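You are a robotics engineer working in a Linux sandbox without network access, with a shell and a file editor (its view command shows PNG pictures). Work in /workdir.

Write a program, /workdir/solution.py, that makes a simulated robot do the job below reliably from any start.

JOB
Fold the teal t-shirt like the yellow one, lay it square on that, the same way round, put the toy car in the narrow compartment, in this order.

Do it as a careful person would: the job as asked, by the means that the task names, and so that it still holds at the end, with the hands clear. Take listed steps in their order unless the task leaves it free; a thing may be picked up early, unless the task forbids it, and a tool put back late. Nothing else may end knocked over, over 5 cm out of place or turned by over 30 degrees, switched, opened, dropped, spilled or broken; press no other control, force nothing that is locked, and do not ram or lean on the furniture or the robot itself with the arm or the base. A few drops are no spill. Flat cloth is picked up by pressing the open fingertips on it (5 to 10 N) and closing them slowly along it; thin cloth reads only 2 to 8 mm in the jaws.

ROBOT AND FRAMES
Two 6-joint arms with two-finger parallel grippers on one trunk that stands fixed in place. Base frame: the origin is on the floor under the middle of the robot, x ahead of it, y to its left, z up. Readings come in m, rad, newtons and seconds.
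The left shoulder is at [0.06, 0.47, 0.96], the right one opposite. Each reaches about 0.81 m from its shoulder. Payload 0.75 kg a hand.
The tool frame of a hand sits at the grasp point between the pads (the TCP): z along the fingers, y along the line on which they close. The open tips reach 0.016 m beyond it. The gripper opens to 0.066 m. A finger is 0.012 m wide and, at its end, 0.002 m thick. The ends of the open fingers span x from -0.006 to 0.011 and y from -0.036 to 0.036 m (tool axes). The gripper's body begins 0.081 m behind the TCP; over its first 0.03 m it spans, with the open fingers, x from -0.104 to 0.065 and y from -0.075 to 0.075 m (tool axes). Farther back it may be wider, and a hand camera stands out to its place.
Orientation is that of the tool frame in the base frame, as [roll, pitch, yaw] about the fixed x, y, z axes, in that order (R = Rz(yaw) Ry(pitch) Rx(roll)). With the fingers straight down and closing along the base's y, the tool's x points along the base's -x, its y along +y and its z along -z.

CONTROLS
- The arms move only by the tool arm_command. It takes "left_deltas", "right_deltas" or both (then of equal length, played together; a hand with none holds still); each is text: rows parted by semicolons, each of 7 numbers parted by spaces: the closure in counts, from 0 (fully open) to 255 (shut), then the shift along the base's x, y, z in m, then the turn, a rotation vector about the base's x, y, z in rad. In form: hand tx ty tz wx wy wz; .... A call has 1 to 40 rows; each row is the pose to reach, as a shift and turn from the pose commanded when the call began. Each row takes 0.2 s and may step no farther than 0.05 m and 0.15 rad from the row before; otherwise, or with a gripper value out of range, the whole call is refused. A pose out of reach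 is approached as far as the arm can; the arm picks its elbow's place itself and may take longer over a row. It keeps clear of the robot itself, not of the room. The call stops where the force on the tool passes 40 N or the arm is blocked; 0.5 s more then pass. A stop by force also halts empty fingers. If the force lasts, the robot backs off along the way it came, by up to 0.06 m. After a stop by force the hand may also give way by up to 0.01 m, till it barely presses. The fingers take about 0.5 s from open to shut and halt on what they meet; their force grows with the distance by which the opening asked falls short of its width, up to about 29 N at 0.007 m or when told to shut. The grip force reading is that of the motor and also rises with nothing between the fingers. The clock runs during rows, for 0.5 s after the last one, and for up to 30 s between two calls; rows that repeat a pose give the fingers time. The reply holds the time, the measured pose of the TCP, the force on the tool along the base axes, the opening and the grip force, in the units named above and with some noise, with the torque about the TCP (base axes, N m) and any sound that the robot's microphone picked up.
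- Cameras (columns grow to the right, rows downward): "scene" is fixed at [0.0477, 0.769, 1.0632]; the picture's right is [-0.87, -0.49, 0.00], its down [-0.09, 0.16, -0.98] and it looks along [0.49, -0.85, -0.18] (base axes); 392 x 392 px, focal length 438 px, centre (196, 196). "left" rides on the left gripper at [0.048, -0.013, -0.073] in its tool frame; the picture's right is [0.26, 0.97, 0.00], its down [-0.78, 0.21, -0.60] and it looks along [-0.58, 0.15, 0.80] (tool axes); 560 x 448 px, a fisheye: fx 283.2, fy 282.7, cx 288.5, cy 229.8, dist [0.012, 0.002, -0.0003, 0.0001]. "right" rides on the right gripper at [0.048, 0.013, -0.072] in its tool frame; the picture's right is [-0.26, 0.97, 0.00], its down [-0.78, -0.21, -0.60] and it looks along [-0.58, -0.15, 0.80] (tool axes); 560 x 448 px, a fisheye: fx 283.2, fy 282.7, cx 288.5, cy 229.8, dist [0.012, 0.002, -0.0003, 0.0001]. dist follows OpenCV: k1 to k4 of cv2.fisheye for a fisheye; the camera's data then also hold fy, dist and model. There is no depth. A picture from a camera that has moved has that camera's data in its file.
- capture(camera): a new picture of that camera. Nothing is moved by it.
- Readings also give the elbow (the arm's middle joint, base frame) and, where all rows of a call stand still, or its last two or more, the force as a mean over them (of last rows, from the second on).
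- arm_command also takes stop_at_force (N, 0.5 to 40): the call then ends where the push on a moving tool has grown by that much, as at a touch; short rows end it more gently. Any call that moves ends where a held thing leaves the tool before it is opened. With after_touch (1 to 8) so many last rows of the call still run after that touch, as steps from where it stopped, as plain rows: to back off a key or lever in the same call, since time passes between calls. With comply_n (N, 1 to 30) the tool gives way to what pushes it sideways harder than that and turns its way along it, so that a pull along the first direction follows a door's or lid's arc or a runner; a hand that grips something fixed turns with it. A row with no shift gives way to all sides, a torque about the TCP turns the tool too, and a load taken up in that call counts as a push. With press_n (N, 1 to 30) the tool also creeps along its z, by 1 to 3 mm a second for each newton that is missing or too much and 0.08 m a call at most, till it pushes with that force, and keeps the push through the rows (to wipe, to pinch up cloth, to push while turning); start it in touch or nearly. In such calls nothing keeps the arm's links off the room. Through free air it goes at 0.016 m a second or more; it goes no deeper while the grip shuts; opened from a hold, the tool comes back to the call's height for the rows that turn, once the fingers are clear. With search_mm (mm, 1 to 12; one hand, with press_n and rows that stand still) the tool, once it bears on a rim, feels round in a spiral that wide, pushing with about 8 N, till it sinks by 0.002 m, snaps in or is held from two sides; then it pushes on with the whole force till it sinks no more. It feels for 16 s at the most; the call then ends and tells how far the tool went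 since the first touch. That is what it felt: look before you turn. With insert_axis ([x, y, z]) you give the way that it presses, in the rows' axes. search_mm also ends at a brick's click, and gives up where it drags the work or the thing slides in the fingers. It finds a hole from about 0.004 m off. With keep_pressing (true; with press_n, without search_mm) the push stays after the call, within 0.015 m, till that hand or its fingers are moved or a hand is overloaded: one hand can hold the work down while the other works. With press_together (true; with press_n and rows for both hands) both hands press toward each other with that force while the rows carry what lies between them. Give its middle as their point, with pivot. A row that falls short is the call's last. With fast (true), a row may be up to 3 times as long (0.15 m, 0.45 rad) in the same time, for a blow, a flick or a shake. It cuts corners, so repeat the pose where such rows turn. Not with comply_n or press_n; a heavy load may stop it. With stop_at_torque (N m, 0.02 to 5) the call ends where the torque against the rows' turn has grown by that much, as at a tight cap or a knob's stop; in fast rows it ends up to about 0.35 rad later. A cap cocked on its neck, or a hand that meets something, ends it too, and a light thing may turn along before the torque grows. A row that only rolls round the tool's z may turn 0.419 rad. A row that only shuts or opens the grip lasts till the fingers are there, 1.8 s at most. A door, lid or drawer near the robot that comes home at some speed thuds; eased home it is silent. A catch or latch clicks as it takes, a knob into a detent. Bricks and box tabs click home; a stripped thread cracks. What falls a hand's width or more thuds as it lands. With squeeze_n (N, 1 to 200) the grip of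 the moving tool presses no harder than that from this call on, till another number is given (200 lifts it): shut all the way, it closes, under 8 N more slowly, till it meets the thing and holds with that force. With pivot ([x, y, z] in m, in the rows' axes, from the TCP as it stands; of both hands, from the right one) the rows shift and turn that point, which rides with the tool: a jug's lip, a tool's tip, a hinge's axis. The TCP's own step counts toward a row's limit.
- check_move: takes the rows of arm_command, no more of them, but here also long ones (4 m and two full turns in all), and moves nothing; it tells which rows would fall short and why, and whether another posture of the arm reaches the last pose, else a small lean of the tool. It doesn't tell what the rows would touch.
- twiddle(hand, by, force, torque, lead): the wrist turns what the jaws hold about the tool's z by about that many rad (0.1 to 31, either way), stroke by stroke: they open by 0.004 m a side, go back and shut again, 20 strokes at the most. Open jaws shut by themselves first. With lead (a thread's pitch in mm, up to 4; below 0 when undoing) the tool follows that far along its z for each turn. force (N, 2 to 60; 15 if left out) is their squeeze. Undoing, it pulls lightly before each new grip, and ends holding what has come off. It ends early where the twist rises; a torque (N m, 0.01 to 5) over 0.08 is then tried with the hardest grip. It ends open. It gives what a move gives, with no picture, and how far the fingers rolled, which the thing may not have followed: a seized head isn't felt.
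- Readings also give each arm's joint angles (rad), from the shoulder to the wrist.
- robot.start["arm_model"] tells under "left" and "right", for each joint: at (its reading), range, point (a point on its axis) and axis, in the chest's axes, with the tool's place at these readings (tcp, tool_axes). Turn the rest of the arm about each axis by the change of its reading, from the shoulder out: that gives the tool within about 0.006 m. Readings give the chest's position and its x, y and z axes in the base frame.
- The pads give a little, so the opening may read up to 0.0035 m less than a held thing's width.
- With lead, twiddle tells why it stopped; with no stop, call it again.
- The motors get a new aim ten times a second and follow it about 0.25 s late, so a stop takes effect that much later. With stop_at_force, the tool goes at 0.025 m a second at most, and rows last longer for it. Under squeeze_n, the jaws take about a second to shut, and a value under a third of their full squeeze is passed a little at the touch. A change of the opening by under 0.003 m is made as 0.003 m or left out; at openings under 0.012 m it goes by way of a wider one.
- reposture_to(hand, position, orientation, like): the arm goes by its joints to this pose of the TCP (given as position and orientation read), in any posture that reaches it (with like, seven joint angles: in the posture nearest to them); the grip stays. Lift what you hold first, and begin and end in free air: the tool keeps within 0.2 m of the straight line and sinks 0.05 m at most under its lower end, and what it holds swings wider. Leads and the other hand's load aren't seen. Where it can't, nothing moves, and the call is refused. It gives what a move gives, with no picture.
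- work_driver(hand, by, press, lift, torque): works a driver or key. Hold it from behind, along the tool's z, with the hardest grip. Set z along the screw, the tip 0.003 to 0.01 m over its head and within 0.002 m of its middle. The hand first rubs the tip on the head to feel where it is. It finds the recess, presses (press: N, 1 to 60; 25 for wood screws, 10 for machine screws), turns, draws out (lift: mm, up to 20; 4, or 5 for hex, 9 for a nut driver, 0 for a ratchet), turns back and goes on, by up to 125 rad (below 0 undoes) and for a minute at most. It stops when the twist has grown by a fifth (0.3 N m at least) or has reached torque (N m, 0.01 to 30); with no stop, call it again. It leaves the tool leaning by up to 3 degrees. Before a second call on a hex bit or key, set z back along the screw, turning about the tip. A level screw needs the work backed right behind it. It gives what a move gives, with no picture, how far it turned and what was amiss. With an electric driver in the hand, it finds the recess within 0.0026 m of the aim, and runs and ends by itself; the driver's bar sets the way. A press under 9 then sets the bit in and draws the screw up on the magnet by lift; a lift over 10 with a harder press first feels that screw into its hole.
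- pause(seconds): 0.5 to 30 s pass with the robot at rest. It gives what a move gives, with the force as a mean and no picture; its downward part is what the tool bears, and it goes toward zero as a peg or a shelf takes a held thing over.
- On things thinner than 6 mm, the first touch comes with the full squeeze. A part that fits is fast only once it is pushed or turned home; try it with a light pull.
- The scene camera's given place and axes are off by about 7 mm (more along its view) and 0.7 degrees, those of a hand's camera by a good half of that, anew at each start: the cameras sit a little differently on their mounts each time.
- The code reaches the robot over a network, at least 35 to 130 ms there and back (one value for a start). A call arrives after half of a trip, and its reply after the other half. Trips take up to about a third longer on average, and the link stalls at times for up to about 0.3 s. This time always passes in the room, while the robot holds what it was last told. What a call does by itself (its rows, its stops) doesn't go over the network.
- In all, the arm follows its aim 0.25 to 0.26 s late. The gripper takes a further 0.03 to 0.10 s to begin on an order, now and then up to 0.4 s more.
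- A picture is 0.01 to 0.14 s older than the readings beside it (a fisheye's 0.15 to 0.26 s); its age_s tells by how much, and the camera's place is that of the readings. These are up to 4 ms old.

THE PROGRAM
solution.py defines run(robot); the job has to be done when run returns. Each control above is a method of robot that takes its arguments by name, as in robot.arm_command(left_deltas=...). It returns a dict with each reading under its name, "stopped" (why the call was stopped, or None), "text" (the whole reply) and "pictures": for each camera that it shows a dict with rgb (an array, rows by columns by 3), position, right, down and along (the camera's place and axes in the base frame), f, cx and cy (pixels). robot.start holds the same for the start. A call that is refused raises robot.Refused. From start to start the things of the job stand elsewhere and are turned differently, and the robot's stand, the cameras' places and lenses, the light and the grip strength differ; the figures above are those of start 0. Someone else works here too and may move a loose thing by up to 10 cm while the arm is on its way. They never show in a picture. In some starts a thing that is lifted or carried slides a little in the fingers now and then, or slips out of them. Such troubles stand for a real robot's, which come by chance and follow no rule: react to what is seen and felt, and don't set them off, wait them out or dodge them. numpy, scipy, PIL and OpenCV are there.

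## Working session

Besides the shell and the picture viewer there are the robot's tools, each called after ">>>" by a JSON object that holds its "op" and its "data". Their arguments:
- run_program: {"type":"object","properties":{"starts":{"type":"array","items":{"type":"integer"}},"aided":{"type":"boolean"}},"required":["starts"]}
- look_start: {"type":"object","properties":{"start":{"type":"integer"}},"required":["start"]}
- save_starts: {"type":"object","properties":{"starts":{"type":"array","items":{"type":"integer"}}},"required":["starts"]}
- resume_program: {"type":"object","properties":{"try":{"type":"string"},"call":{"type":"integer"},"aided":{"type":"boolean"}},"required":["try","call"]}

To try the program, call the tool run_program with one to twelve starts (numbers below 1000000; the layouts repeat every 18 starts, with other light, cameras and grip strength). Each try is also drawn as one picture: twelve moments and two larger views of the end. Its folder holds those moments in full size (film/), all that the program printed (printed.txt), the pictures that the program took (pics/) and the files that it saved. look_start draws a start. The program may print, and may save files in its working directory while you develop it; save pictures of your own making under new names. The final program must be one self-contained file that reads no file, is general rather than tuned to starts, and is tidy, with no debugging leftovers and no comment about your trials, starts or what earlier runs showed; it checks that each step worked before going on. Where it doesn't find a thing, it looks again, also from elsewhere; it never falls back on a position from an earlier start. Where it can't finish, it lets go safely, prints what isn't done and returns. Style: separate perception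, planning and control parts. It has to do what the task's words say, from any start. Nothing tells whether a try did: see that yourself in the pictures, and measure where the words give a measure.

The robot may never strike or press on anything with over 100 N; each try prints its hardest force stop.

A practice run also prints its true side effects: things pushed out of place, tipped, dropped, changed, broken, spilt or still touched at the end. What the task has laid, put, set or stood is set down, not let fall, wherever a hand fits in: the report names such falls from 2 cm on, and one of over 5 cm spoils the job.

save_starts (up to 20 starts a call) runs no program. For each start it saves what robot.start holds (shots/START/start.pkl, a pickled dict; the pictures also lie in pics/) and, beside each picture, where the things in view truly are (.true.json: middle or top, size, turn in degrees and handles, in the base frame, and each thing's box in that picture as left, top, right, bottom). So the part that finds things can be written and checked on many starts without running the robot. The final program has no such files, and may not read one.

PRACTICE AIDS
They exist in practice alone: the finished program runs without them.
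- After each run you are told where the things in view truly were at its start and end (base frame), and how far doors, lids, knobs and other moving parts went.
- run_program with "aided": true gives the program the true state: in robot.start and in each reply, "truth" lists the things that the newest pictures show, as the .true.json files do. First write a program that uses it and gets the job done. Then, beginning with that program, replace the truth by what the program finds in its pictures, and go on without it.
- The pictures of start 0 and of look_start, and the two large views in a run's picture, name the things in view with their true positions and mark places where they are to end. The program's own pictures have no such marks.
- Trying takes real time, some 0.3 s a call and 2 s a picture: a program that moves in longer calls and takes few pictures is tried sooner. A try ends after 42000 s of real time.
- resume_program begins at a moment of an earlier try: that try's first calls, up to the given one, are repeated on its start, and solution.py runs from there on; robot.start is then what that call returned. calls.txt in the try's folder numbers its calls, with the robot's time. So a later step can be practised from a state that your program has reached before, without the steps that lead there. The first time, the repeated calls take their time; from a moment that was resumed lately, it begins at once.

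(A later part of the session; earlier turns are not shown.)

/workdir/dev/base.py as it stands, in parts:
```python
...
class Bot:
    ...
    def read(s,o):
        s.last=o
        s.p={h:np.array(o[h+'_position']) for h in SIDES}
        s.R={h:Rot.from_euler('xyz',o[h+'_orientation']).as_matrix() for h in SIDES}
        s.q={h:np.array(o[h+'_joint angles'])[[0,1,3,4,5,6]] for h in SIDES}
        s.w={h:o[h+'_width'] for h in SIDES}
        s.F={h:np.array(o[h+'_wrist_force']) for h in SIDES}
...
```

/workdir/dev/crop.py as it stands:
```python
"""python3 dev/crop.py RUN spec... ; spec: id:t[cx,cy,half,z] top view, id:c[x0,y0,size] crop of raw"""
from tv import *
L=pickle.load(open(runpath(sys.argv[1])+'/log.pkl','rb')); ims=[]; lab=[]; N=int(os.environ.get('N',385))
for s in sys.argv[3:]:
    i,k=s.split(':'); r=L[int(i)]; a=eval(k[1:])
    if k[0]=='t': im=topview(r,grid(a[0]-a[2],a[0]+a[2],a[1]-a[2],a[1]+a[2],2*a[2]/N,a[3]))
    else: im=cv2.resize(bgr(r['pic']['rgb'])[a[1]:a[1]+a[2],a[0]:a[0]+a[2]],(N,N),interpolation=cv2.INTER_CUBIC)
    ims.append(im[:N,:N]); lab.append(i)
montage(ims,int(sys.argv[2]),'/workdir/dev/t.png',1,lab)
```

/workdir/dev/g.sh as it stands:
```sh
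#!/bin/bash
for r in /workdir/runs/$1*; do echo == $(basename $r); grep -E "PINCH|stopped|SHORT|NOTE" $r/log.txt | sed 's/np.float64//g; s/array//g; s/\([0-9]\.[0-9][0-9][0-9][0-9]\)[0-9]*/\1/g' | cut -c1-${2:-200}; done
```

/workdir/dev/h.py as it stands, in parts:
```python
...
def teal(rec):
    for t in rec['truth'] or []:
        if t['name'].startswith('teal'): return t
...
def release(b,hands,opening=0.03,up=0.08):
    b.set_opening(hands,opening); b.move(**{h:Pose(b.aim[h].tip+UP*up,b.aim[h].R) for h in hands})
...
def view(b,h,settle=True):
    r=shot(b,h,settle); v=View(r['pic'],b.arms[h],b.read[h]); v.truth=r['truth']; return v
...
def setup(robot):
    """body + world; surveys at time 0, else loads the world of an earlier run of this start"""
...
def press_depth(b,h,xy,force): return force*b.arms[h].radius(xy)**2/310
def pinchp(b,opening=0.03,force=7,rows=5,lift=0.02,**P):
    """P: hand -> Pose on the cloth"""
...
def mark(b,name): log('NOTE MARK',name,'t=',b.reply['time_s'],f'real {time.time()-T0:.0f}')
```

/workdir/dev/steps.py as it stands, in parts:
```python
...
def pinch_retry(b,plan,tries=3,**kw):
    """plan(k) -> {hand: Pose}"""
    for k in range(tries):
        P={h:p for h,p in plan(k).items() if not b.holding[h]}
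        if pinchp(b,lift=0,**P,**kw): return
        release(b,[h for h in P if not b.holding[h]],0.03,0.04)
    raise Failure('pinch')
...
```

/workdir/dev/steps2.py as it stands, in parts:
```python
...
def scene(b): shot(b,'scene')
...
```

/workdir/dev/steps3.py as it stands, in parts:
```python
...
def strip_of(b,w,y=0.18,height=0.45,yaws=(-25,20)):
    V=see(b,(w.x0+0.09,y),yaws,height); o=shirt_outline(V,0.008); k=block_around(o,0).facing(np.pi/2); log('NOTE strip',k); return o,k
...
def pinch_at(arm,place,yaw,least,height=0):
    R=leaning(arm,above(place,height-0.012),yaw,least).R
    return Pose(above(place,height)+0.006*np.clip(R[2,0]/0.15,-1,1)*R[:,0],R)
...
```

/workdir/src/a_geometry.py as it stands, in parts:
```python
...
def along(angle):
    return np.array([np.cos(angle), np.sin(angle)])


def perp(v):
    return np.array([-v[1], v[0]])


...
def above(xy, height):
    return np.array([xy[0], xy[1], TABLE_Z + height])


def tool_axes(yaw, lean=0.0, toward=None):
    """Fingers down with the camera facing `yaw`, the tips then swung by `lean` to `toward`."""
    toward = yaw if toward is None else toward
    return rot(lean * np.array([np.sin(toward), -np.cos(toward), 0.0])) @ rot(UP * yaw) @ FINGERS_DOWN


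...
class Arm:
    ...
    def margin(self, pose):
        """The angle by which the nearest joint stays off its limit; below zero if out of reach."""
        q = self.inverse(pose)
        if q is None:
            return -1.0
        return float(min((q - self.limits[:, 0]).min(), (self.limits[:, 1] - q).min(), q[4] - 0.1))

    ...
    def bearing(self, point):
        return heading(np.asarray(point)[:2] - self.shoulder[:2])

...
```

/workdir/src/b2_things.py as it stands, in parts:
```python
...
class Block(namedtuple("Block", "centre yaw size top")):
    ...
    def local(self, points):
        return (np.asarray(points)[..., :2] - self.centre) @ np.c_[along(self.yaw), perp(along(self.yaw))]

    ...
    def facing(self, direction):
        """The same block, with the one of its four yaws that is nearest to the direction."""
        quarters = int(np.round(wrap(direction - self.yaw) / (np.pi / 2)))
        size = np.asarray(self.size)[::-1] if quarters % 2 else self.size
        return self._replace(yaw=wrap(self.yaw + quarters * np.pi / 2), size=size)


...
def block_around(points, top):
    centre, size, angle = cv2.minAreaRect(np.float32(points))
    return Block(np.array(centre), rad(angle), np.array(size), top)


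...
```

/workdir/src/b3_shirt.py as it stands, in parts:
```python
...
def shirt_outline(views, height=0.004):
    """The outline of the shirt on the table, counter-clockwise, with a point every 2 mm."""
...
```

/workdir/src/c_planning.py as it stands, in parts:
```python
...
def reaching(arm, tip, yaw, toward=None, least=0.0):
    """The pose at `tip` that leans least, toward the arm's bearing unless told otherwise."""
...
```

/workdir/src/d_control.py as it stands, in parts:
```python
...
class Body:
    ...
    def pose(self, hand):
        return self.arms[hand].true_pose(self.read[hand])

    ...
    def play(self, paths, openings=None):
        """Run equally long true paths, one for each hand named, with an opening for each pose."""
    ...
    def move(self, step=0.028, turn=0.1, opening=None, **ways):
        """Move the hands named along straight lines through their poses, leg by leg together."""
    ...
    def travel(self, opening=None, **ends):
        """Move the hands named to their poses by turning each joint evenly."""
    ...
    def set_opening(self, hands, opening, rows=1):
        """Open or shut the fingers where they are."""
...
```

```bash
cd /workdir; dev/g.sh 035; grep shot runs/035_start0/log.txt | cut -c1-200; N=500 python3 dev/crop.py 035 3 "1:c[56,0,448]" "2:c[56,0,448]" "3:c[90,100,250]"  "4:c[56,0,448]" "5:c[56,0,448]"
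```

```text
== 035_start0
NOTE world Table(near=(0.3345), far=(1.0124), left=(0.4715)) -0.05
NOTE MARK setup t= 102.0 real 3
NOTE strip Block(centre=([0.4233, 0.1304]), yaw=(1.6237), size=([0.3831, 0.1777]), top=0)
NOTE points [([ 0.5058, -0.037 ]), ([ 0.3702, -0.0441])]
PINCH left [ 0.506  -0.041   0.7445] at [ 0.5038 -0.0427  0.7488] 0.0029 29.1
PINCH right [ 0.3699 -0.0385  0.7421] at [ 0.3791 -0.0391  0.7473] 0.0084 3.6
NOTE margins {'left': [0.15, 0.22], 'right': [0.52, 0.64]}
NOTE widths {'left': 0.0027, 'right': 0.0034} {'left': 29.0, 'right': 23.8}
NOTE MARK fold3 t= 117.2 real 81
  shot 0 left truth [[0.483, -0.056, 0.749], [0.417, -0.039, 0.75], [0.467, 0.225, 0.748], [0.432, 0.218, 0.774]] [0.422, 0.308, 0.742] 0.54 0.782
  shot 1 left truth [[0.501, -0.061, 0.754], [0.414, -0.043, 0.753], [0.469, 0.221, 0.748], [0.433, 0.212, 0.775]] [0.424, 0.303, 0.742] 0.53 0.782
  shot 2 right truth [[0.501, -0.061, 0.754], [0.414, -0.043, 0.753], [0.469, 0.221, 0.748], [0.433, 0.212, 0.775]] [0.424, 0.303, 0.742] 0.53 0.782
  shot 3 scene truth [[0.497, -0.031, 0.88], [0.412, -0.018, 0.879], [0.473, 0.19, 0.747], [0.435, 0.18, 0.777]] [0.428, 0.273, 0.742] 0.43 0.904
  shot 4 left truth [[0.497, -0.031, 0.88], [0.412, -0.018, 0.879], [0.473, 0.19, 0.747], [0.435, 0.18, 0.777]] [0.428, 0.273, 0.742] 0.43 0.904
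  shot 5 right truth [[0.497, -0.031, 0.88], [0.412, -0.018, 0.879], [0.473, 0.19, 0.747], [0.435, 0.18, 0.777]] [0.428, 0.273, 0.742] 0.43 0.904
```

View /workdir/dev/t.png

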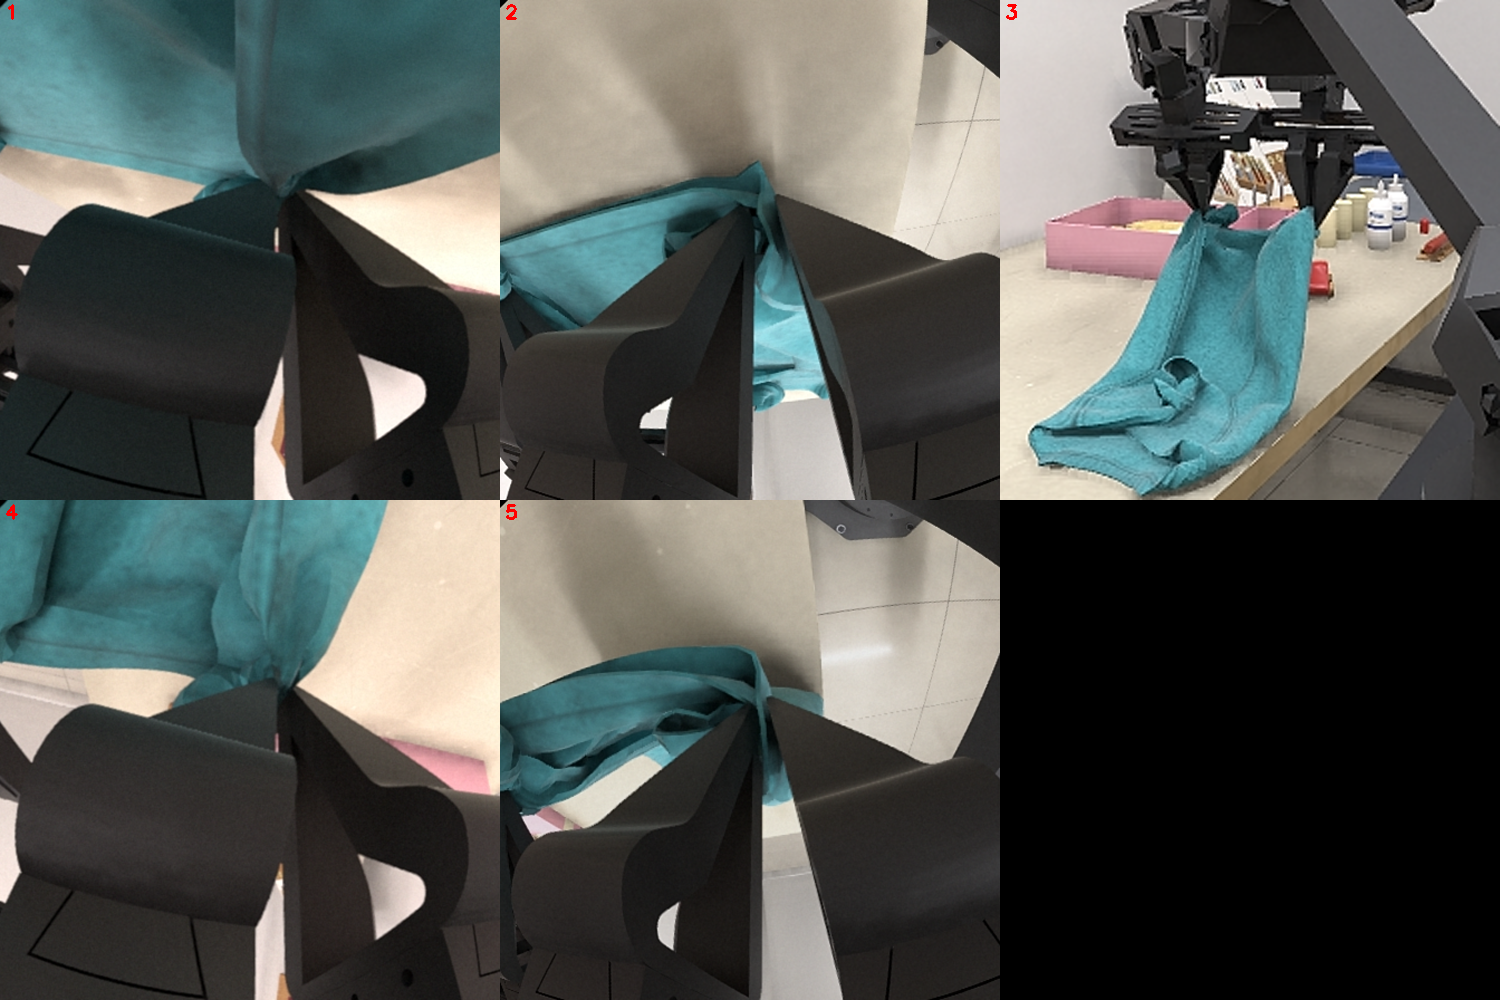

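```bash
cd /workdir; cat >> dev/steps3.py <<'E'
def roll_points(o,k,sign,inset,side):
    u=along(k.yaw)*sign; q=k.local(o)*[sign,1]; band=q[(q[:,0]>q[:,0].max()-0.07)&(q[:,0]<q[:,0].max()-0.03)]; P=[]
    for s,g in ((band[:,1].min(),1),(band[:,1].max(),-1)):
        e=q[abs(q[:,1]-s-g*0.022)<0.004,0].max()-inset; edge=(g*(g*q[abs(q[:,0]-e)<0.006,1]).min())
        P.append(k.centre+u*e+perp(along(k.yaw))*(edge+g*side))
    return P
def hem_fold3(b,w,opening=0.036,side=0.010,inset=0.016,back=0.06,top=0.21,T=None):
    L,R=b.arms['left'],b.arms['right']; o,k=strip_of(b,w,yaws=(-25,)); u=along(k.yaw); Y=(k.yaw-rad(180),k.yaw)
    P=roll_points(o,k,-1,inset,side); log('NOTE points',P,'collar',roll_points(o,k,1,0,0))
    pinchp(b,opening=opening,lift=0,**{h:pinch_at(b.arms[h],p,y,20) for h,p,y in zip(HANDS,P,Y)})
    p=[x+g*perp(u)*0.003 for x,g in zip(P,(-1,1))]
    def go(legs):
        W={h:[reaching(b.arms[h],above(q+u*s,z),y,(y+b.arms[h].bearing(q+u*s))/2,rad(20)) for s,z in legs] for h,q,y in zip(HANDS,p,Y)}
        log('NOTE margins',{h:[round(b.arms[h].margin(x),2) for x in W[h]] for h in W}); b.move(step=0.025,**W)
    go([(0,0.03),(-back*0.5,0.13),(-back,top)]); scene(b); v=view(b,'left'); c=teal(SHOTS[-1])['neck']
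    T=(np.array(c[:2])-p[1])@u-0.018; log('NOTE T',T,b.width)
    go([(0.1*T,top),(0.35*T,top-0.025),(0.65*T,0.125)]); scene(b); go([(0.9*T,0.06),(T,0.028)]); scene(b)
    release(b,list(HANDS),0.03); b.travel(right=PARK)
E
cat > solution.py <<'E'
import sys; sys.path.insert(0,'/workdir/dev')
from steps3 import *
def run(robot):
    b,w=setup(robot); mark(b,'setup')
    hem_fold3(b,w); mark(b,'fold3')
    strip_of(b,w,0.06,0.35)
E
cat > dev/v.sh <<'E'
#!/bin/bash
# latest run: notes + crops
cd /workdir; r=$(ls runs | tail -1 | cut -c1-3); dev/g.sh $r; grep shot runs/${r}_*/log.txt | cut -c1-200; python3 dev/crop.py $r "$@"
E
chmod +x dev/v.sh
```

```text
(no output)
```

>>> {"op": "resume_program", "data": {"try": "033_start0", "call": 53, "aided": true}}

```text
start 0: the program ran to its end; ended at 135 s after 24 calls; force stops 0; side effects: none; picture: runs/036_start0/film.png
truly, at the start (base frame, m): teal t-shirt middle [0.573, 0.34, 0.762], its own corners (two of the hem, then the upper outer ends) [[0.488, 0.322, 0.742], [0.578, 0.256, 0.741], [0.635, 0.278, 0.741], [0.464, 0.392, 0.741]], the middle of its top edge [0.634, 0.346, 0.742], 26% lying open; toy car middle [0.475, -0.253, 0.759], turned 115.0 degrees
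truly, at the end (base frame, m): teal t-shirt middle [0.429, 0.058, 0.755], its own corners (two of the hem, then the upper outer ends) [[0.478, 0.096, 0.778], [0.407, 0.137, 0.77], [0.479, 0.046, 0.746], [0.434, 0.042, 0.767]], the middle of its top edge [0.431, 0.127, 0.742], 24% lying open; toy car middle [0.475, -0.253, 0.759], turned 115.0 degrees; narrow compartment top [0.601, -0.318, 0.77], turned -82.0 degrees; small glue bottle middle [0.485, -0.52, 0.793], turned -90.0 degrees; round paste brush middle [0.396, -0.554, 0.757], turned 0.0 degrees; spare roller sleeve middle [0.563, -0.495, 0.77], turned 90.0 degrees; pink gift box middle [0.721, -0.301, 0.774], turned -82.0 degrees; small glue bottle middle [0.485, -0.592, 0.793], turned -70.0 degrees
```

```bash
cd /workdir; N=480 dev/v.sh 3 "1:c[90,100,250]" "2:c[56,0,448]" "3:c[90,100,250]"  "4:c[90,100,250]" "5:t[0.43,0.05,0.15,0.755]" "6:t[0.43,0.05,0.15,0.755]"
```

```text
== 036_start0
NOTE world Table(near=(0.3345), far=(1.0124), left=(0.4715)) -0.05
NOTE MARK setup t= 102.0 real 4
NOTE strip Block(centre=([0.4233, 0.1304]), yaw=(1.6237), size=([0.3831, 0.1777]), top=0)
NOTE points [([ 0.5083, -0.0176]), ([ 0.3671, -0.0405])] collar [([0.4854, 0.3083]), ([0.3534, 0.3086])]
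PINCH left [ 0.5085 -0.0218  0.7443] at [ 0.5059 -0.0229  0.7474] 0.0021 19.4
PINCH right [ 0.3668 -0.0349  0.7421] at [ 0.3734 -0.0353  0.748 ] 0.003 29.0
NOTE margins {'left': [0.16, 0.2, 0.27], 'right': [0.46, 0.67, 0.87]}
NOTE T 0.1459 {'left': 0.0019, 'right': 0.0029}
NOTE margins {'left': [0.29, 0.41, 0.52], 'right': [0.81, 0.69, 0.5]}
NOTE margins {'left': [0.51, 0.48], 'right': [0.29, 0.18]}
NOTE MARK fold3 t= 128.3 real 173
NOTE strip Block(centre=([0.4291, 0.0691]), yaw=(1.6501), size=([0.1673, 0.189 ]), top=0)
  shot 0 left truth [[0.483, -0.056, 0.749], [0.417, -0.039, 0.75], [0.467, 0.225, 0.748], [0.432, 0.218, 0.774]] [0.422, 0.308, 0.742] 0.54 0.782
  shot 1 scene truth [[0.503, -0.117, 0.939], [0.407, -0.106, 0.946], [0.478, 0.049, 0.746], [0.438, 0.044, 0.777]] [0.43, 0.13, 0.742] 0.36 0.96
  shot 2 left truth [[0.503, -0.118, 0.944], [0.407, -0.106, 0.947], [0.48, 0.048, 0.747], [0.438, 0.043, 0.778]] [0.43, 0.127, 0.742] 0.36 0.96
  shot 3 scene truth [[0.496, 0.042, 0.841], [0.404, 0.054, 0.858], [0.479, 0.044, 0.746], [0.437, 0.03, 0.774]] [0.431, 0.125, 0.742] 0.23 0.877
  shot 4 scene truth [[0.496, 0.098, 0.778], [0.399, 0.116, 0.771], [0.479, 0.046, 0.746], [0.433, 0.044, 0.767]] [0.431, 0.127, 0.742] 0.23 0.798
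  shot 5 left truth [[0.478, 0.096, 0.778], [0.407, 0.137, 0.77], [0.479, 0.046, 0.746], [0.434, 0.042, 0.767]] [0.431, 0.127, 0.742] 0.24 0.792
  shot 6 left truth [[0.478, 0.096, 0.778], [0.407, 0.137, 0.77], [0.479, 0.046, 0.746], [0.434, 0.042, 0.767]] [0.431, 0.127, 0.742] 0.24 0.792
```

View /workdir/dev/t.png

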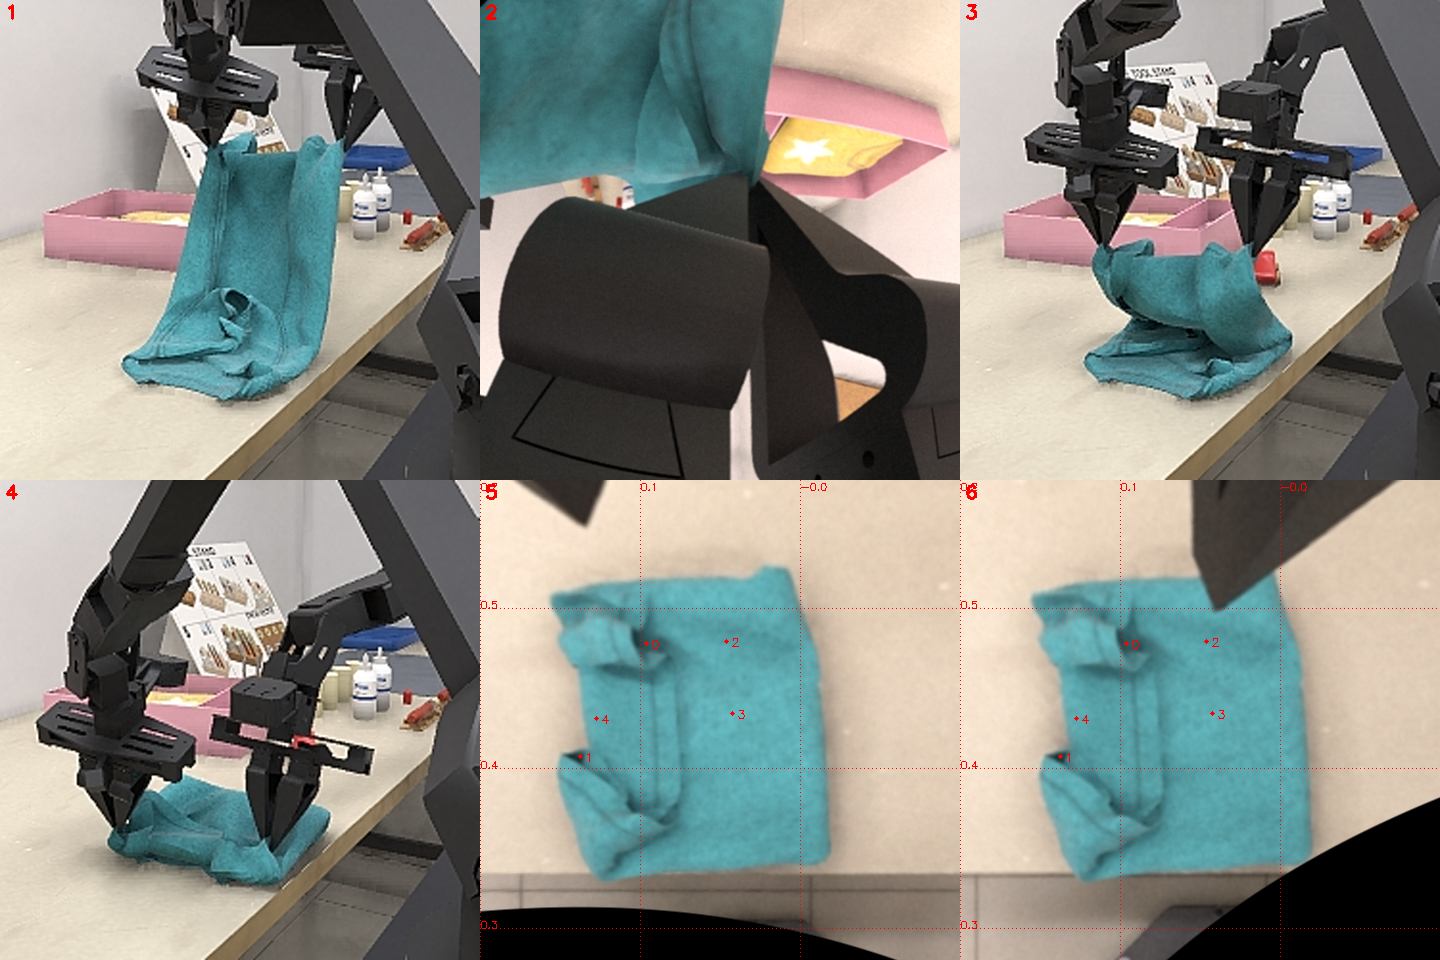

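```bash
cd /workdir; cat >> dev/steps3.py <<'E'
def roll_points(o,k,sign,inset,side):
    u=along(k.yaw)*sign; q=k.local(o)*[sign,1]; band=q[(q[:,0]>q[:,0].max()-0.07)&(q[:,0]<q[:,0].max()-0.03)]; P=[]
    for s,g in ((band[:,1].min(),1),(band[:,1].max(),-1)):
        e=q[abs(q[:,1]-s-g*0.03)<0.008,0].max()-inset; edge=(g*(g*q[abs(q[:,0]-e+0.004)<0.008,1]).min())
        P.append(k.centre+u*e+perp(along(k.yaw))*(edge+g*side))
    return P
def pinch_at(arm,place,yaw,least,height=0):
    toward=yaw if np.cos(yaw-arm.bearing(place))>0 else yaw+np.pi
    R=reaching(arm,above(place,height-0.012),yaw,toward,rad(least)).R
    return Pose(above(place,height)+0.006*np.clip(R[2,0]/0.15,-1,1)*R[:,0],R)
def hem_fold4(b,w,opening=0.036,side=0.010,inset=0.014,back=0.06,top=0.21):
    L,R=b.arms['left'],b.arms['right']; o,k=strip_of(b,w); u=along(k.yaw); Y=(k.yaw,k.yaw-np.pi)
    P=roll_points(o,k,-1,inset,side); log('NOTE points',P,'collar',roll_points(o,k,1,0,0))
    pinchp(b,opening=opening,lift=0,**{h:pinch_at(b.arms[h],p,y,20) for h,p,y in zip(HANDS,P,Y)})
    p=[x+g*perp(u)*0.003 for x,g in zip(P,(-1,1))]
    def go(legs):
        W={h:[reaching(b.arms[h],above(q+u*s,z),y-g*rad(t),(k.yaw-np.pi*(g>0)+b.arms[h].bearing(q+u*s))/2,rad(ln)) for s,z,t,ln in legs] for h,q,y,g in zip(HANDS,p,Y,(1,-1))}
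        log('NOTE margins',{h:[round(b.arms[h].margin(x),2) for x in W[h]] for h in W}); b.move(step=0.025,turn=0.13,**W)
    go([(0,0.03,0,20),(-back*0.5,0.13,20,30),(-back,top,60,40)]); scene(b); c=teal(SHOTS[-1])['neck']
    T=(np.array(c[:2])-p[1])@u-0.018; log('NOTE T',T,b.width)
    go([(0.1*T,top,110,40),(0.35*T,top-0.025,150,35),(0.65*T,0.125,175,30)]); scene(b); go([(0.9*T,0.06,180,25),(T,0.028,180,25)]); scene(b)
    release(b,list(HANDS),0.03); b.travel(right=PARK)
E
sed -i 's/hem_fold3/hem_fold4/' solution.py
```

```text
(no output)
```

>>> {"op": "resume_program", "data": {"try": "033_start0", "call": 53, "aided": true}}

```text
start 0: the program ran to its end; ended at 138 s after 25 calls; force stops 0; side effects: none; picture: runs/037_start0/film.png
truly, at the start (base frame, m): teal t-shirt middle [0.573, 0.34, 0.762], its own corners (two of the hem, then the upper outer ends) [[0.488, 0.322, 0.742], [0.578, 0.256, 0.741], [0.635, 0.278, 0.741], [0.464, 0.392, 0.741]], the middle of its top edge [0.634, 0.346, 0.742], 26% lying open; toy car middle [0.475, -0.253, 0.759], turned 115.0 degrees
truly, at the end (base frame, m): teal t-shirt middle [0.362, 0.021, 0.745], its own corners (two of the hem, then the upper outer ends) [[0.329, 0.007, 0.796], [0.325, 0.118, 0.748], [0.381, 0.04, 0.747], [0.342, 0.025, 0.763]], the middle of its top edge [0.319, 0.104, 0.729], 21% lying open; toy car middle [0.475, -0.253, 0.759], turned 115.0 degrees; narrow compartment top [0.601, -0.318, 0.77], turned -82.0 degrees; small glue bottle middle [0.485, -0.52, 0.793], turned -90.0 degrees; round paste brush middle [0.396, -0.554, 0.757], turned 0.0 degrees; spare roller sleeve middle [0.563, -0.495, 0.77], turned 90.0 degrees; pink gift box middle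 [0.721, -0.301, 0.774], turned -82.0 degrees; small glue bottle middle [0.485, -0.592, 0.793], turned -70.0 degrees
```

```bash
cd /workdir; N=400 dev/v.sh 4 "2:c[90,100,250]" "3:c[90,100,250]"  "4:c[90,100,250]" "5:t[0.43,0.05,0.15,0.755]"
```

```text
== 037_start0
NOTE world Table(near=(0.3345), far=(1.0124), left=(0.4715)) -0.05
NOTE MARK setup t= 102.0 real 2
NOTE strip Block(centre=([0.4245, 0.1282]), yaw=(1.6106), size=([0.3868, 0.1782]), top=0)
NOTE points [([ 0.5065, -0.048 ]), ([ 0.3665, -0.045 ])] collar [([0.4799, 0.3172]), ([0.3568, 0.319 ])]
PINCH left [ 0.5066 -0.0518  0.7446] at [ 0.5075 -0.0502  0.7477] 0.0 21.2
PINCH right [ 0.3663 -0.0393  0.7421] at [ 0.3709 -0.0394  0.7462] 0.0053 5.8
NOTE margins {'left': [0.15, 0.16, 0.22], 'right': [0.45, 0.43, 0.45]}
NOTE T 0.1433 {'left': 0.0, 'right': 0.0029}
NOTE margins {'left': [0.48, 0.53, 0.54], 'right': [0.46, 0.54, 0.58]}
NOTE margins {'left': [0.48, 0.45], 'right': [0.37, 0.27]}
NOTE MARK fold3 t= 131.3 real 133
NOTE strip Block(centre=([0.3793, 0.0393]), yaw=(1.5897), size=([0.185 , 0.1769]), top=0)
  shot 0 left truth [[0.483, -0.056, 0.749], [0.417, -0.039, 0.75], [0.467, 0.225, 0.748], [0.432, 0.218, 0.774]] [0.422, 0.308, 0.742] 0.54 0.782
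  shot 1 left truth [[0.483, -0.056, 0.749], [0.417, -0.039, 0.75], [0.467, 0.225, 0.748], [0.432, 0.218, 0.774]] [0.422, 0.308, 0.742] 0.54 0.782
  shot 2 scene truth [[0.373, -0.19, 0.801], [0.393, -0.09, 0.939], [0.392, 0.046, 0.747], [0.36, 0.026, 0.777]] [0.33, 0.115, 0.739] 0.34 0.956
  shot 3 scene truth [[0.329, -0.027, 0.783], [0.335, 0.065, 0.846], [0.383, 0.04, 0.748], [0.344, 0.023, 0.766]] [0.321, 0.106, 0.732] 0.2 0.876
  shot 4 scene truth [[0.329, 0.003, 0.797], [0.343, 0.11, 0.767], [0.382, 0.04, 0.745], [0.344, 0.027, 0.762]] [0.319, 0.106, 0.733] 0.21 0.802
  shot 5 left truth [[0.329, 0.007, 0.796], [0.325, 0.118, 0.748], [0.381, 0.04, 0.747], [0.342, 0.025, 0.763]] [0.319, 0.104, 0.729] 0.21 0.802
  shot 6 left truth [[0.329, 0.007, 0.796], [0.325, 0.118, 0.748], [0.381, 0.04, 0.747], [0.342, 0.025, 0.763]] [0.319, 0.104, 0.729] 0.21 0.802
```

View /workdir/dev/t.png

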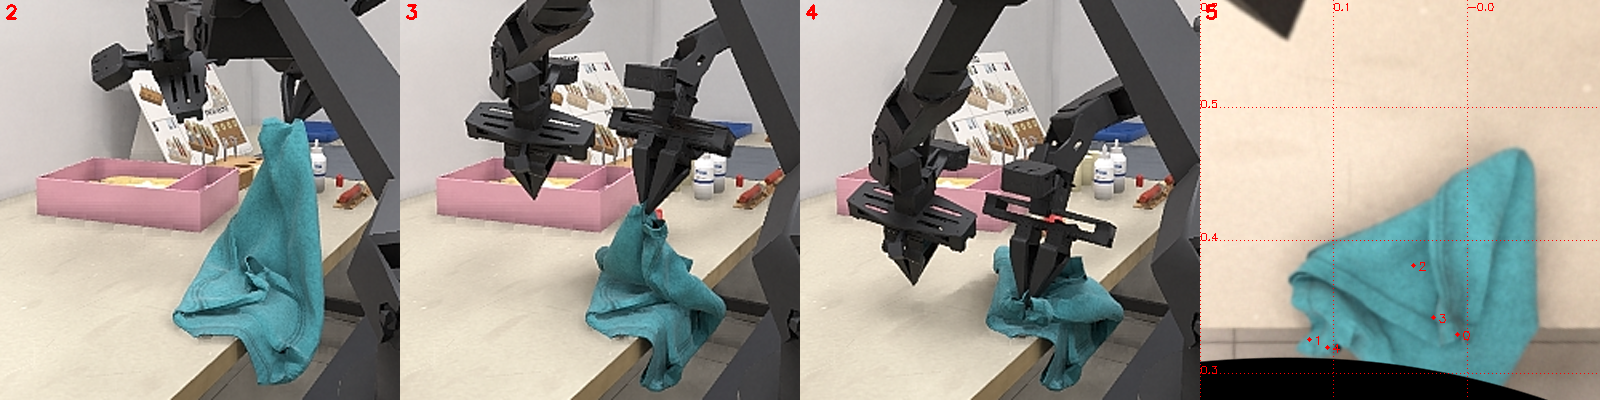

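```bash
cd /workdir; python3 - <<'E'
s=open('dev/steps3.py').read()
s=s.replace("def hem_fold4(b,w,opening=0.036,side=0.010,inset=0.014","def hem_fold4(b,w,opening=0.044,side=0.014,inset=0.018")
s=s.replace("""    pinchp(b,opening=opening,lift=0,**{h:pinch_at(b.arms[h],p,y,20) for h,p,y in zip(HANDS,P,Y)})
    p=[x+g*perp(u)*0.003 for x,g in zip(P,(-1,1))]
    def go(legs):
        W={h:[reaching(b.arms[h],above(q+u*s,z),y-g""","""    pinch_retry(b,lambda j:{h:pinch_at(b.arms[h],p,y,20) for h,p,y in zip(HANDS,roll_points(o,k,-1,inset+0.003*j,side+0.004*j),Y)},opening=opening)
    p=[x+g*perp(u)*0.004 for x,g in zip(P,(-1,1))]
    def go(legs):
        W={h:[reaching(b.arms[h],above(q+u*s,z),y-g""")
open('dev/steps3.py','w').write(s)
E
```

```text
(no output)
```

>>> {"op": "resume_program", "data": {"try": "033_start0", "call": 53, "aided": true}}

```text
start 0: the program ran to its end; ended at 144 s after 25 calls; force stops 0; side effects: none; picture: runs/038_start0/film.png
truly, at the start (base frame, m): teal t-shirt middle [0.573, 0.34, 0.762], its own corners (two of the hem, then the upper outer ends) [[0.488, 0.322, 0.742], [0.578, 0.256, 0.741], [0.635, 0.278, 0.741], [0.464, 0.392, 0.741]], the middle of its top edge [0.634, 0.346, 0.742], 26% lying open; toy car middle [0.475, -0.253, 0.759], turned 115.0 degrees
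truly, at the end (base frame, m): teal t-shirt middle [0.421, 0.034, 0.754], its own corners (two of the hem, then the upper outer ends) [[0.509, 0.107, 0.748], [0.327, 0.085, 0.756], [0.458, 0.04, 0.746], [0.421, 0.03, 0.765]], the middle of its top edge [0.409, 0.12, 0.742], 30% lying open; toy car middle [0.475, -0.253, 0.759], turned 115.0 degrees; narrow compartment top [0.601, -0.318, 0.77], turned -82.0 degrees; small glue bottle middle [0.485, -0.52, 0.793], turned -90.0 degrees; round paste brush middle [0.396, -0.554, 0.757], turned 0.0 degrees; spare roller sleeve middle [0.563, -0.495, 0.77], turned 90.0 degrees; pink gift box middle [0.721, -0.301, 0.774], turned -82.0 degrees; small glue bottle middle [0.485, -0.592, 0.793], turned -70.0 degrees
```

```bash
cd /workdir; N=400 dev/v.sh 4 "2:c[90,100,250]" "3:c[90,100,250]"  "4:c[90,100,250]" "5:t[0.43,0.05,0.15,0.755]"
```

```text
== 038_start0
NOTE world Table(near=(0.3345), far=(1.0124), left=(0.4715)) -0.05
NOTE MARK setup t= 102.0 real 2
NOTE strip Block(centre=([0.4247, 0.1282]), yaw=(1.6063), size=([0.3864, 0.1784]), top=0)
NOTE points [([ 0.5032, -0.0443]), ([ 0.3686, -0.0407])] collar [([0.4797, 0.3171]), ([0.3569, 0.3191])]
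PINCH left [ 0.5033 -0.0482  0.7446] at [ 0.5053 -0.0484  0.7487] 0.0021 29.3
PINCH right [ 0.3684 -0.035   0.7421] at [ 0.3749 -0.0326  0.7462] 0.007 8.1
NOTE margins {'left': [0.15, 0.2, 0.18], 'right': [0.46, 0.44, 0.45]}
NOTE T 0.1451 {'left': 0.0021, 'right': 0.0053}
NOTE margins {'left': [0.5, 0.55, 0.55], 'right': [0.47, 0.55, 0.59]}
NOTE margins {'left': [0.5, 0.46], 'right': [0.34, 0.24]}
NOTE MARK fold3 t= 136.6 real 192
NOTE strip Block(centre=([0.4341, 0.0459]), yaw=(1.5707), size=([0.1838, 0.2277]), top=0)
  shot 0 left truth [[0.483, -0.056, 0.749], [0.417, -0.039, 0.75], [0.467, 0.225, 0.748], [0.432, 0.218, 0.774]] [0.422, 0.308, 0.742] 0.54 0.782
  shot 1 left truth [[0.483, -0.056, 0.749], [0.417, -0.039, 0.75], [0.467, 0.225, 0.748], [0.432, 0.218, 0.774]] [0.422, 0.308, 0.742] 0.54 0.782
  shot 2 scene truth [[0.505, -0.114, 0.94], [0.388, -0.084, 0.955], [0.459, 0.044, 0.746], [0.425, 0.03, 0.776]] [0.408, 0.124, 0.742] 0.37 0.964
  shot 3 scene truth [[0.508, 0.051, 0.852], [0.331, 0.058, 0.844], [0.458, 0.04, 0.746], [0.42, 0.026, 0.773]] [0.409, 0.121, 0.742] 0.27 0.879
  shot 4 scene truth [[0.505, 0.102, 0.757], [0.334, 0.087, 0.759], [0.458, 0.04, 0.746], [0.42, 0.031, 0.765]] [0.409, 0.121, 0.742] 0.28 0.792
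  shot 5 left truth [[0.509, 0.107, 0.748], [0.327, 0.085, 0.756], [0.458, 0.04, 0.746], [0.421, 0.03, 0.765]] [0.409, 0.12, 0.742] 0.3 0.794
  shot 6 left truth [[0.509, 0.107, 0.748], [0.327, 0.085, 0.756], [0.458, 0.04, 0.746], [0.421, 0.03, 0.765]] [0.409, 0.12, 0.742] 0.3 0.794
```

View /workdir/dev/t.png

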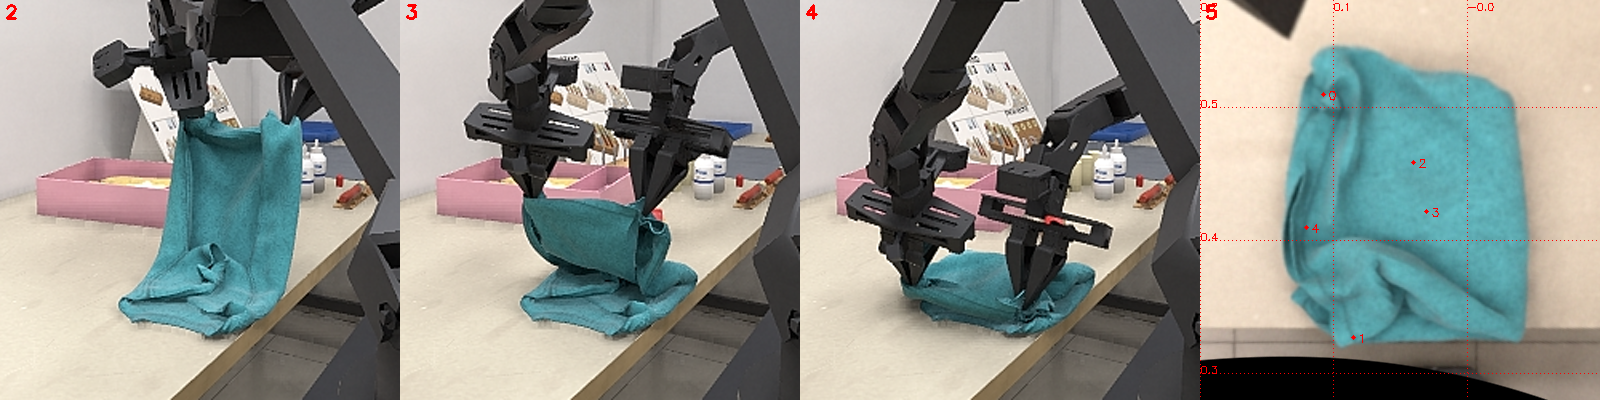

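```bash
cd /workdir; cat >> dev/steps3.py <<'E'
def press_path(b,h,path,force=4,z=0.005,opening=0.066,step=0.02):
    """path: (xy,yaw) list"""
    a=b.arms[h]; P=[pinch_at(a,xy,y,0) for xy,y in path]; log('NOTE press margins',[round(a.margin(p),2) for p in P])
    dn=[Pose(p.tip+UP*(z-press_depth(b,h,p.tip,force)),p.R) for p in P]
    b.travel(opening=opening,**{h:Pose(P[0].tip+UP*0.07,P[0].R)}); b.move(step=0.015,**{h:dn[0]})
    b.move(step=step,turn=0.07,**{h:dn[1:]}); b.move(**{h:Pose(P[-1].tip+UP*0.07,P[-1].R)})
def turn_strip(b,w,s=0.15,yc=0.09):
    o,k=strip_of(b,w); u=along(k.yaw); p=k.centre+u*(s-k.size[0]/2); x=w.x0+0.005+k.size[0]-s; y0=k.yaw-np.pi
    press_path(b,'left',[(p,y0),((p[0]+0.6*(x-p[0]),0.11),y0*0.75),((x-0.01,0.11),y0*0.4),((x,yc),0)])
    V=see(b,(w.x0+0.19,yc)); return V
E
cat > solution.py <<'E'
import sys; sys.path.insert(0,'/workdir/dev')
from steps3 import *
def run(robot):
    b,w=setup(robot); mark(b,'setup')
    turn_strip(b,w); mark(b,'turned'); scene(b)
E
```

```text
(no output)
```

>>> {"op": "resume_program", "data": {"try": "033_start0", "call": 53, "aided": true}}

```text
start 0: the program ran to its end; ended at 127 s after 17 calls; force stops 0; side effects: none; picture: runs/039_start0/film.png
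truly, at the start (base frame, m): teal t-shirt middle [0.573, 0.34, 0.762], its own corners (two of the hem, then the upper outer ends) [[0.488, 0.322, 0.742], [0.578, 0.256, 0.741], [0.635, 0.278, 0.741], [0.464, 0.392, 0.741]], the middle of its top edge [0.634, 0.346, 0.742], 26% lying open; toy car middle [0.475, -0.253, 0.759], turned 115.0 degrees
truly, at the end (base frame, m): teal t-shirt middle [0.547, 0.112, 0.748], its own corners (two of the hem, then the upper outer ends) [[0.724, 0.059, 0.749], [0.674, 0.012, 0.752], [0.502, 0.196, 0.747], [0.489, 0.159, 0.777]], the middle of its top edge [0.409, 0.207, 0.742], 52% lying open; toy car middle [0.475, -0.253, 0.759], turned 115.0 degrees; narrow compartment top [0.601, -0.318, 0.77], turned -82.0 degrees; small glue bottle middle [0.485, -0.52, 0.793], turned -90.0 degrees; round paste brush middle [0.396, -0.554, 0.757], turned 0.0 degrees; spare roller sleeve middle [0.563, -0.495, 0.77], turned 90.0 degrees; pink gift box middle [0.721, -0.301, 0.774], turned -82.0 degrees
```

```bash
cd /workdir; N=480 dev/v.sh 3 "2:t[0.53,0.09,0.23,0.75]" "3:t[0.53,0.09,0.23,0.75]"  "4:c[0,100,292]"; tail -8 runs/039*/calls.txt
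```

```text
== 039_start0
NOTE world Table(near=(0.3345), far=(1.0124), left=(0.4715)) -0.05
NOTE MARK setup t= 102.0 real 3
NOTE strip Block(centre=([0.4247, 0.1283]), yaw=(1.6077), size=([0.3868, 0.1786]), top=0)
NOTE press margins [0.33, 0.18, 0.15, 0.17]
NOTE MARK turned t= 127.2 real 77
  shot 0 left truth [[0.483, -0.056, 0.749], [0.417, -0.039, 0.75], [0.467, 0.225, 0.748], [0.432, 0.218, 0.774]] [0.422, 0.308, 0.742] 0.54 0.782
  shot 1 left truth [[0.483, -0.056, 0.749], [0.417, -0.039, 0.75], [0.467, 0.225, 0.748], [0.432, 0.218, 0.774]] [0.422, 0.308, 0.742] 0.54 0.782
  shot 2 left truth [[0.724, 0.059, 0.749], [0.674, 0.012, 0.752], [0.502, 0.196, 0.747], [0.489, 0.159, 0.777]] [0.409, 0.207, 0.742] 0.52 0.781
  shot 3 left truth [[0.724, 0.059, 0.749], [0.674, 0.012, 0.752], [0.502, 0.196, 0.747], [0.489, 0.159, 0.777]] [0.409, 0.207, 0.742] 0.52 0.781
  shot 4 scene truth [[0.724, 0.059, 0.749], [0.674, 0.012, 0.752], [0.502, 0.196, 0.747], [0.489, 0.159, 0.777]] [0.409, 0.207, 0.742] 0.52 0.781
63 120.7 s arm_command
64 123.0 s arm_command
65 124.1 s pause
66 124.1 s capture
67 126.1 s arm_command
68 127.2 s pause
69 127.2 s capture
70 127.3 s capture
```

View /workdir/dev/t.png

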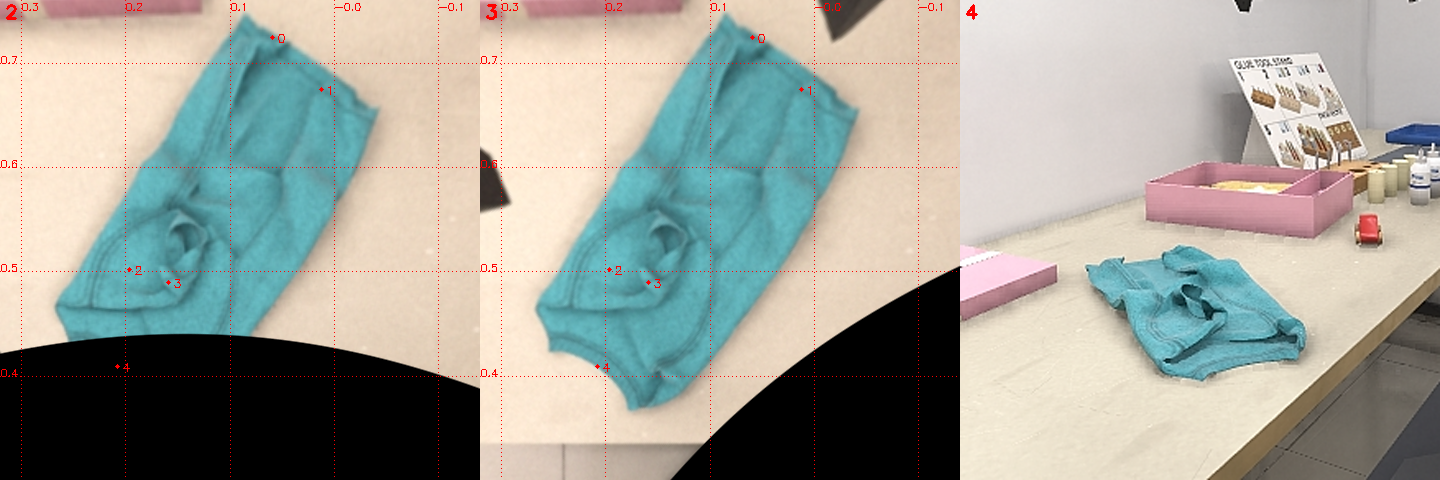

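```bash
cd /workdir; cat >> dev/steps3.py <<'E'
def strip_x(b,w,x=0.19,y=0.09,height=0.5,yaws=(-25,20)):
    V=see(b,(w.x0+x-0.03,y),yaws,height); o=shirt_outline(V,0.008); k=block_around(o,0); k=k.facing(0); log('NOTE strip',k); return o,k
def turn_rest(b,w,s=0.15,yc=0.09):
    o,k=strip_x(b,w); u=along(k.yaw); p=k.centre-u*(s-k.size[0]/2); x=w.x0+0.005+k.size[0]-s; t=-k.yaw; lag=rad(25)*np.sign(t); y1=rad(-10)
    press_path(b,'left',[(p,y1-t-lag),((x,yc),y1),((x,yc),y1-lag*0.8)])
def scoop(b,G,lean=40,depth=0.022,opening=0.045,h0=0.0005):
    """G: hand -> (edge point, inward heading, yaw)"""
    lean=rad(lean)
    def at(h,s,z,op):
        e,a,yaw=G[h]; R=tool_axes(yaw,lean,a); low=R[:,1]*-np.sign(R[2,1])
        return Pose(above(e+along(a)*s,z)-low*op/2,R)
    log('NOTE scoop margins',[round(b.arms[h].margin(at(h,depth,0,opening)),2) for h in G])
    b.travel(opening=opening,**{h:at(h,-0.03,0.06,opening) for h in G})
    b.move(step=0.015,**{h:[at(h,-0.018,0.015,opening),at(h,-0.014,h0,opening)] for h in G})
    b.move(step=0.01,**{h:at(h,depth,h0,opening) for h in G}); scene(b)
    ops=list(np.linspace(opening,0,6)[1:])+[0,0]; b.play({h:[at(h,depth,h0+0.001*i,op) for i,op in enumerate(ops[1:]+[0])] for h in G},{h:ops for h in G})
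    for h in G: log('PINCH scoop',h,b.width[h],b.pose(h).tip); b.holding[h]=b.width[h]>EMPTY_WIDTH
    for i,h in enumerate(G): view(b,h,i==0)
def collar_flip(b,w,inset=0.014,top=0.2):
    o,k=strip_x(b,w); u=along(k.yaw); P=roll_points(o,k,-1,inset,0)[::-1]; log('NOTE points',P)
    A=(k.yaw-np.pi/2,k.yaw+np.pi/2); Y=(k.yaw-np.pi,k.yaw+np.pi)
    scoop(b,{h:(p,a,y) for h,p,a,y in zip(HANDS,P,A,Y)})
    p=[q+along(a)*0.008 for q,a in zip(P,A)]
    def go(legs):
        W={h:[reaching(b.arms[h],above(q+u*s,z),y+g*rad(t),a+g*rad(sw),rad(40)) for s,z,t,sw in legs] for h,q,y,a,g in zip(HANDS,p,Y,A,(1,-1))}
        log('NOTE margins',{h:[round(b.arms[h].margin(x),2) for x in W[h]] for h in W}); b.move(step=0.025,turn=0.13,**W)
    go([(0,0.03,0,0),(-0.02,0.12,40,0),(-0.04,top,75,0)]); scene(b); c=np.mean(teal(SHOTS[-1])['own_corners'][:2],0)
    T=(c[:2]-p[1])@u-0.025; log('NOTE T',T,b.width)
    go([(0.1*T,top,110,0),(0.35*T,top-0.025,140,0),(0.65*T,0.125,165,10)]); scene(b); go([(0.9*T,0.06,180,15),(T,0.025,180,15)]); scene(b)
    b.set_opening(list(HANDS),0.025); b.move(step=0.015,**{h:[Pose(b.aim[h].tip-b.aim[h].R[:,2]*0.04,b.aim[h].R),Pose(b.aim[h].tip-b.aim[h].R[:,2]*0.05+UP*0.08,b.aim[h].R)] for h in HANDS}); b.travel(right=PARK)
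E
cat > solution.py <<'E'
import sys; sys.path.insert(0,'/workdir/dev')
from steps3 import *
def run(robot):
    b,w=setup(robot); mark(b,'setup')
    turn_rest(b,w); mark(b,'turned')
    collar_flip(b,w); mark(b,'flipped')
    strip_x(b,w,0.12,0.09,0.35)
E
```

```text
(no output)
```

>>> {"op": "resume_program", "data": {"try": "039_start0", "call": 63, "aided": true}}

```text
start 0: the program crashed; ended at 162 s after 28 calls; force stops 0; side effects: gift tee is still touched; picture: runs/040_start0/film.png
truly, at the start (base frame, m): teal t-shirt middle [0.573, 0.34, 0.762], its own corners (two of the hem, then the upper outer ends) [[0.488, 0.322, 0.742], [0.578, 0.256, 0.741], [0.635, 0.278, 0.741], [0.464, 0.392, 0.741]], the middle of its top edge [0.634, 0.346, 0.742], 26% lying open; toy car middle [0.475, -0.253, 0.759], turned 115.0 degrees
truly, at the end (base frame, m): teal t-shirt middle [0.484, 0.119, 0.776], its own corners (two of the hem, then the upper outer ends) [[0.661, 0.11, 0.749], [0.624, 0.044, 0.754], [0.447, 0.168, 0.802], [0.472, 0.16, 0.751]], the middle of its top edge [0.388, 0.181, 0.872], 44% lying open; toy car middle [0.475, -0.253, 0.759], turned 115.0 degrees
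Traceback (most recent call last):
  File "solution.py", line 6, in run
    collar_flip(b,w); mark(b,'flipped')
    ~~~~~~~~~~~^^^^^
  File "/workdir/dev/steps3.py", line 116, in collar_flip
    go([(0.1*T,top,110,0),(0.35*T,top-0.025,140,0),(0.65*T,0.125,165,10)]); scene(b); go([(0.9*T,0.06,180,15),(T,0.025,180,15)]); scene(b)
                                                                                      ~~^^^^^^^^^^^^^^^^^^^^^^^^^^^^^^^^^^^^^^^^
  File "/workdir/dev/steps3.py", line 113, in go
    log('NOTE margins',{h:[round(b.arms[h].margin(x),2) for x in W[h]] for h in W}); b.move(step=0.025,turn=0.13,**W)
                                                                                     ~~~~~~^^^^^^^^^^^^^^^^^^^^^^^^^^
  File "/workdir/src/d_control.py", line 117, in move
    self.play(paths, None if opening is None else {h: [opening] * len(paths[h]) for h in ways})
    ~~~~~~~~~^^^^^^^^^^^^^^^^^^^^^^^^^^^^^^^^^^^^^^^^^^^^^^^^^^^^^^^^^^^^^^^^^^^^^^^^^^^^^^^^^^
  File "/workdir/src/d_control.py", line 67, in play
    commands = {h: self.commands(h, rest[h]) for h in paths}
                   ~~~~~~~~~~~~~^^^^^^^^^^^^
  File "/workdir/src/d_control.py", line 51, in commands
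    raise Failure(f"the {hand} arm does not reach {np.round(pose.tip, 2)}")
h.Failure: the left arm does not reach [0.64 0.16 0.8 ]
```

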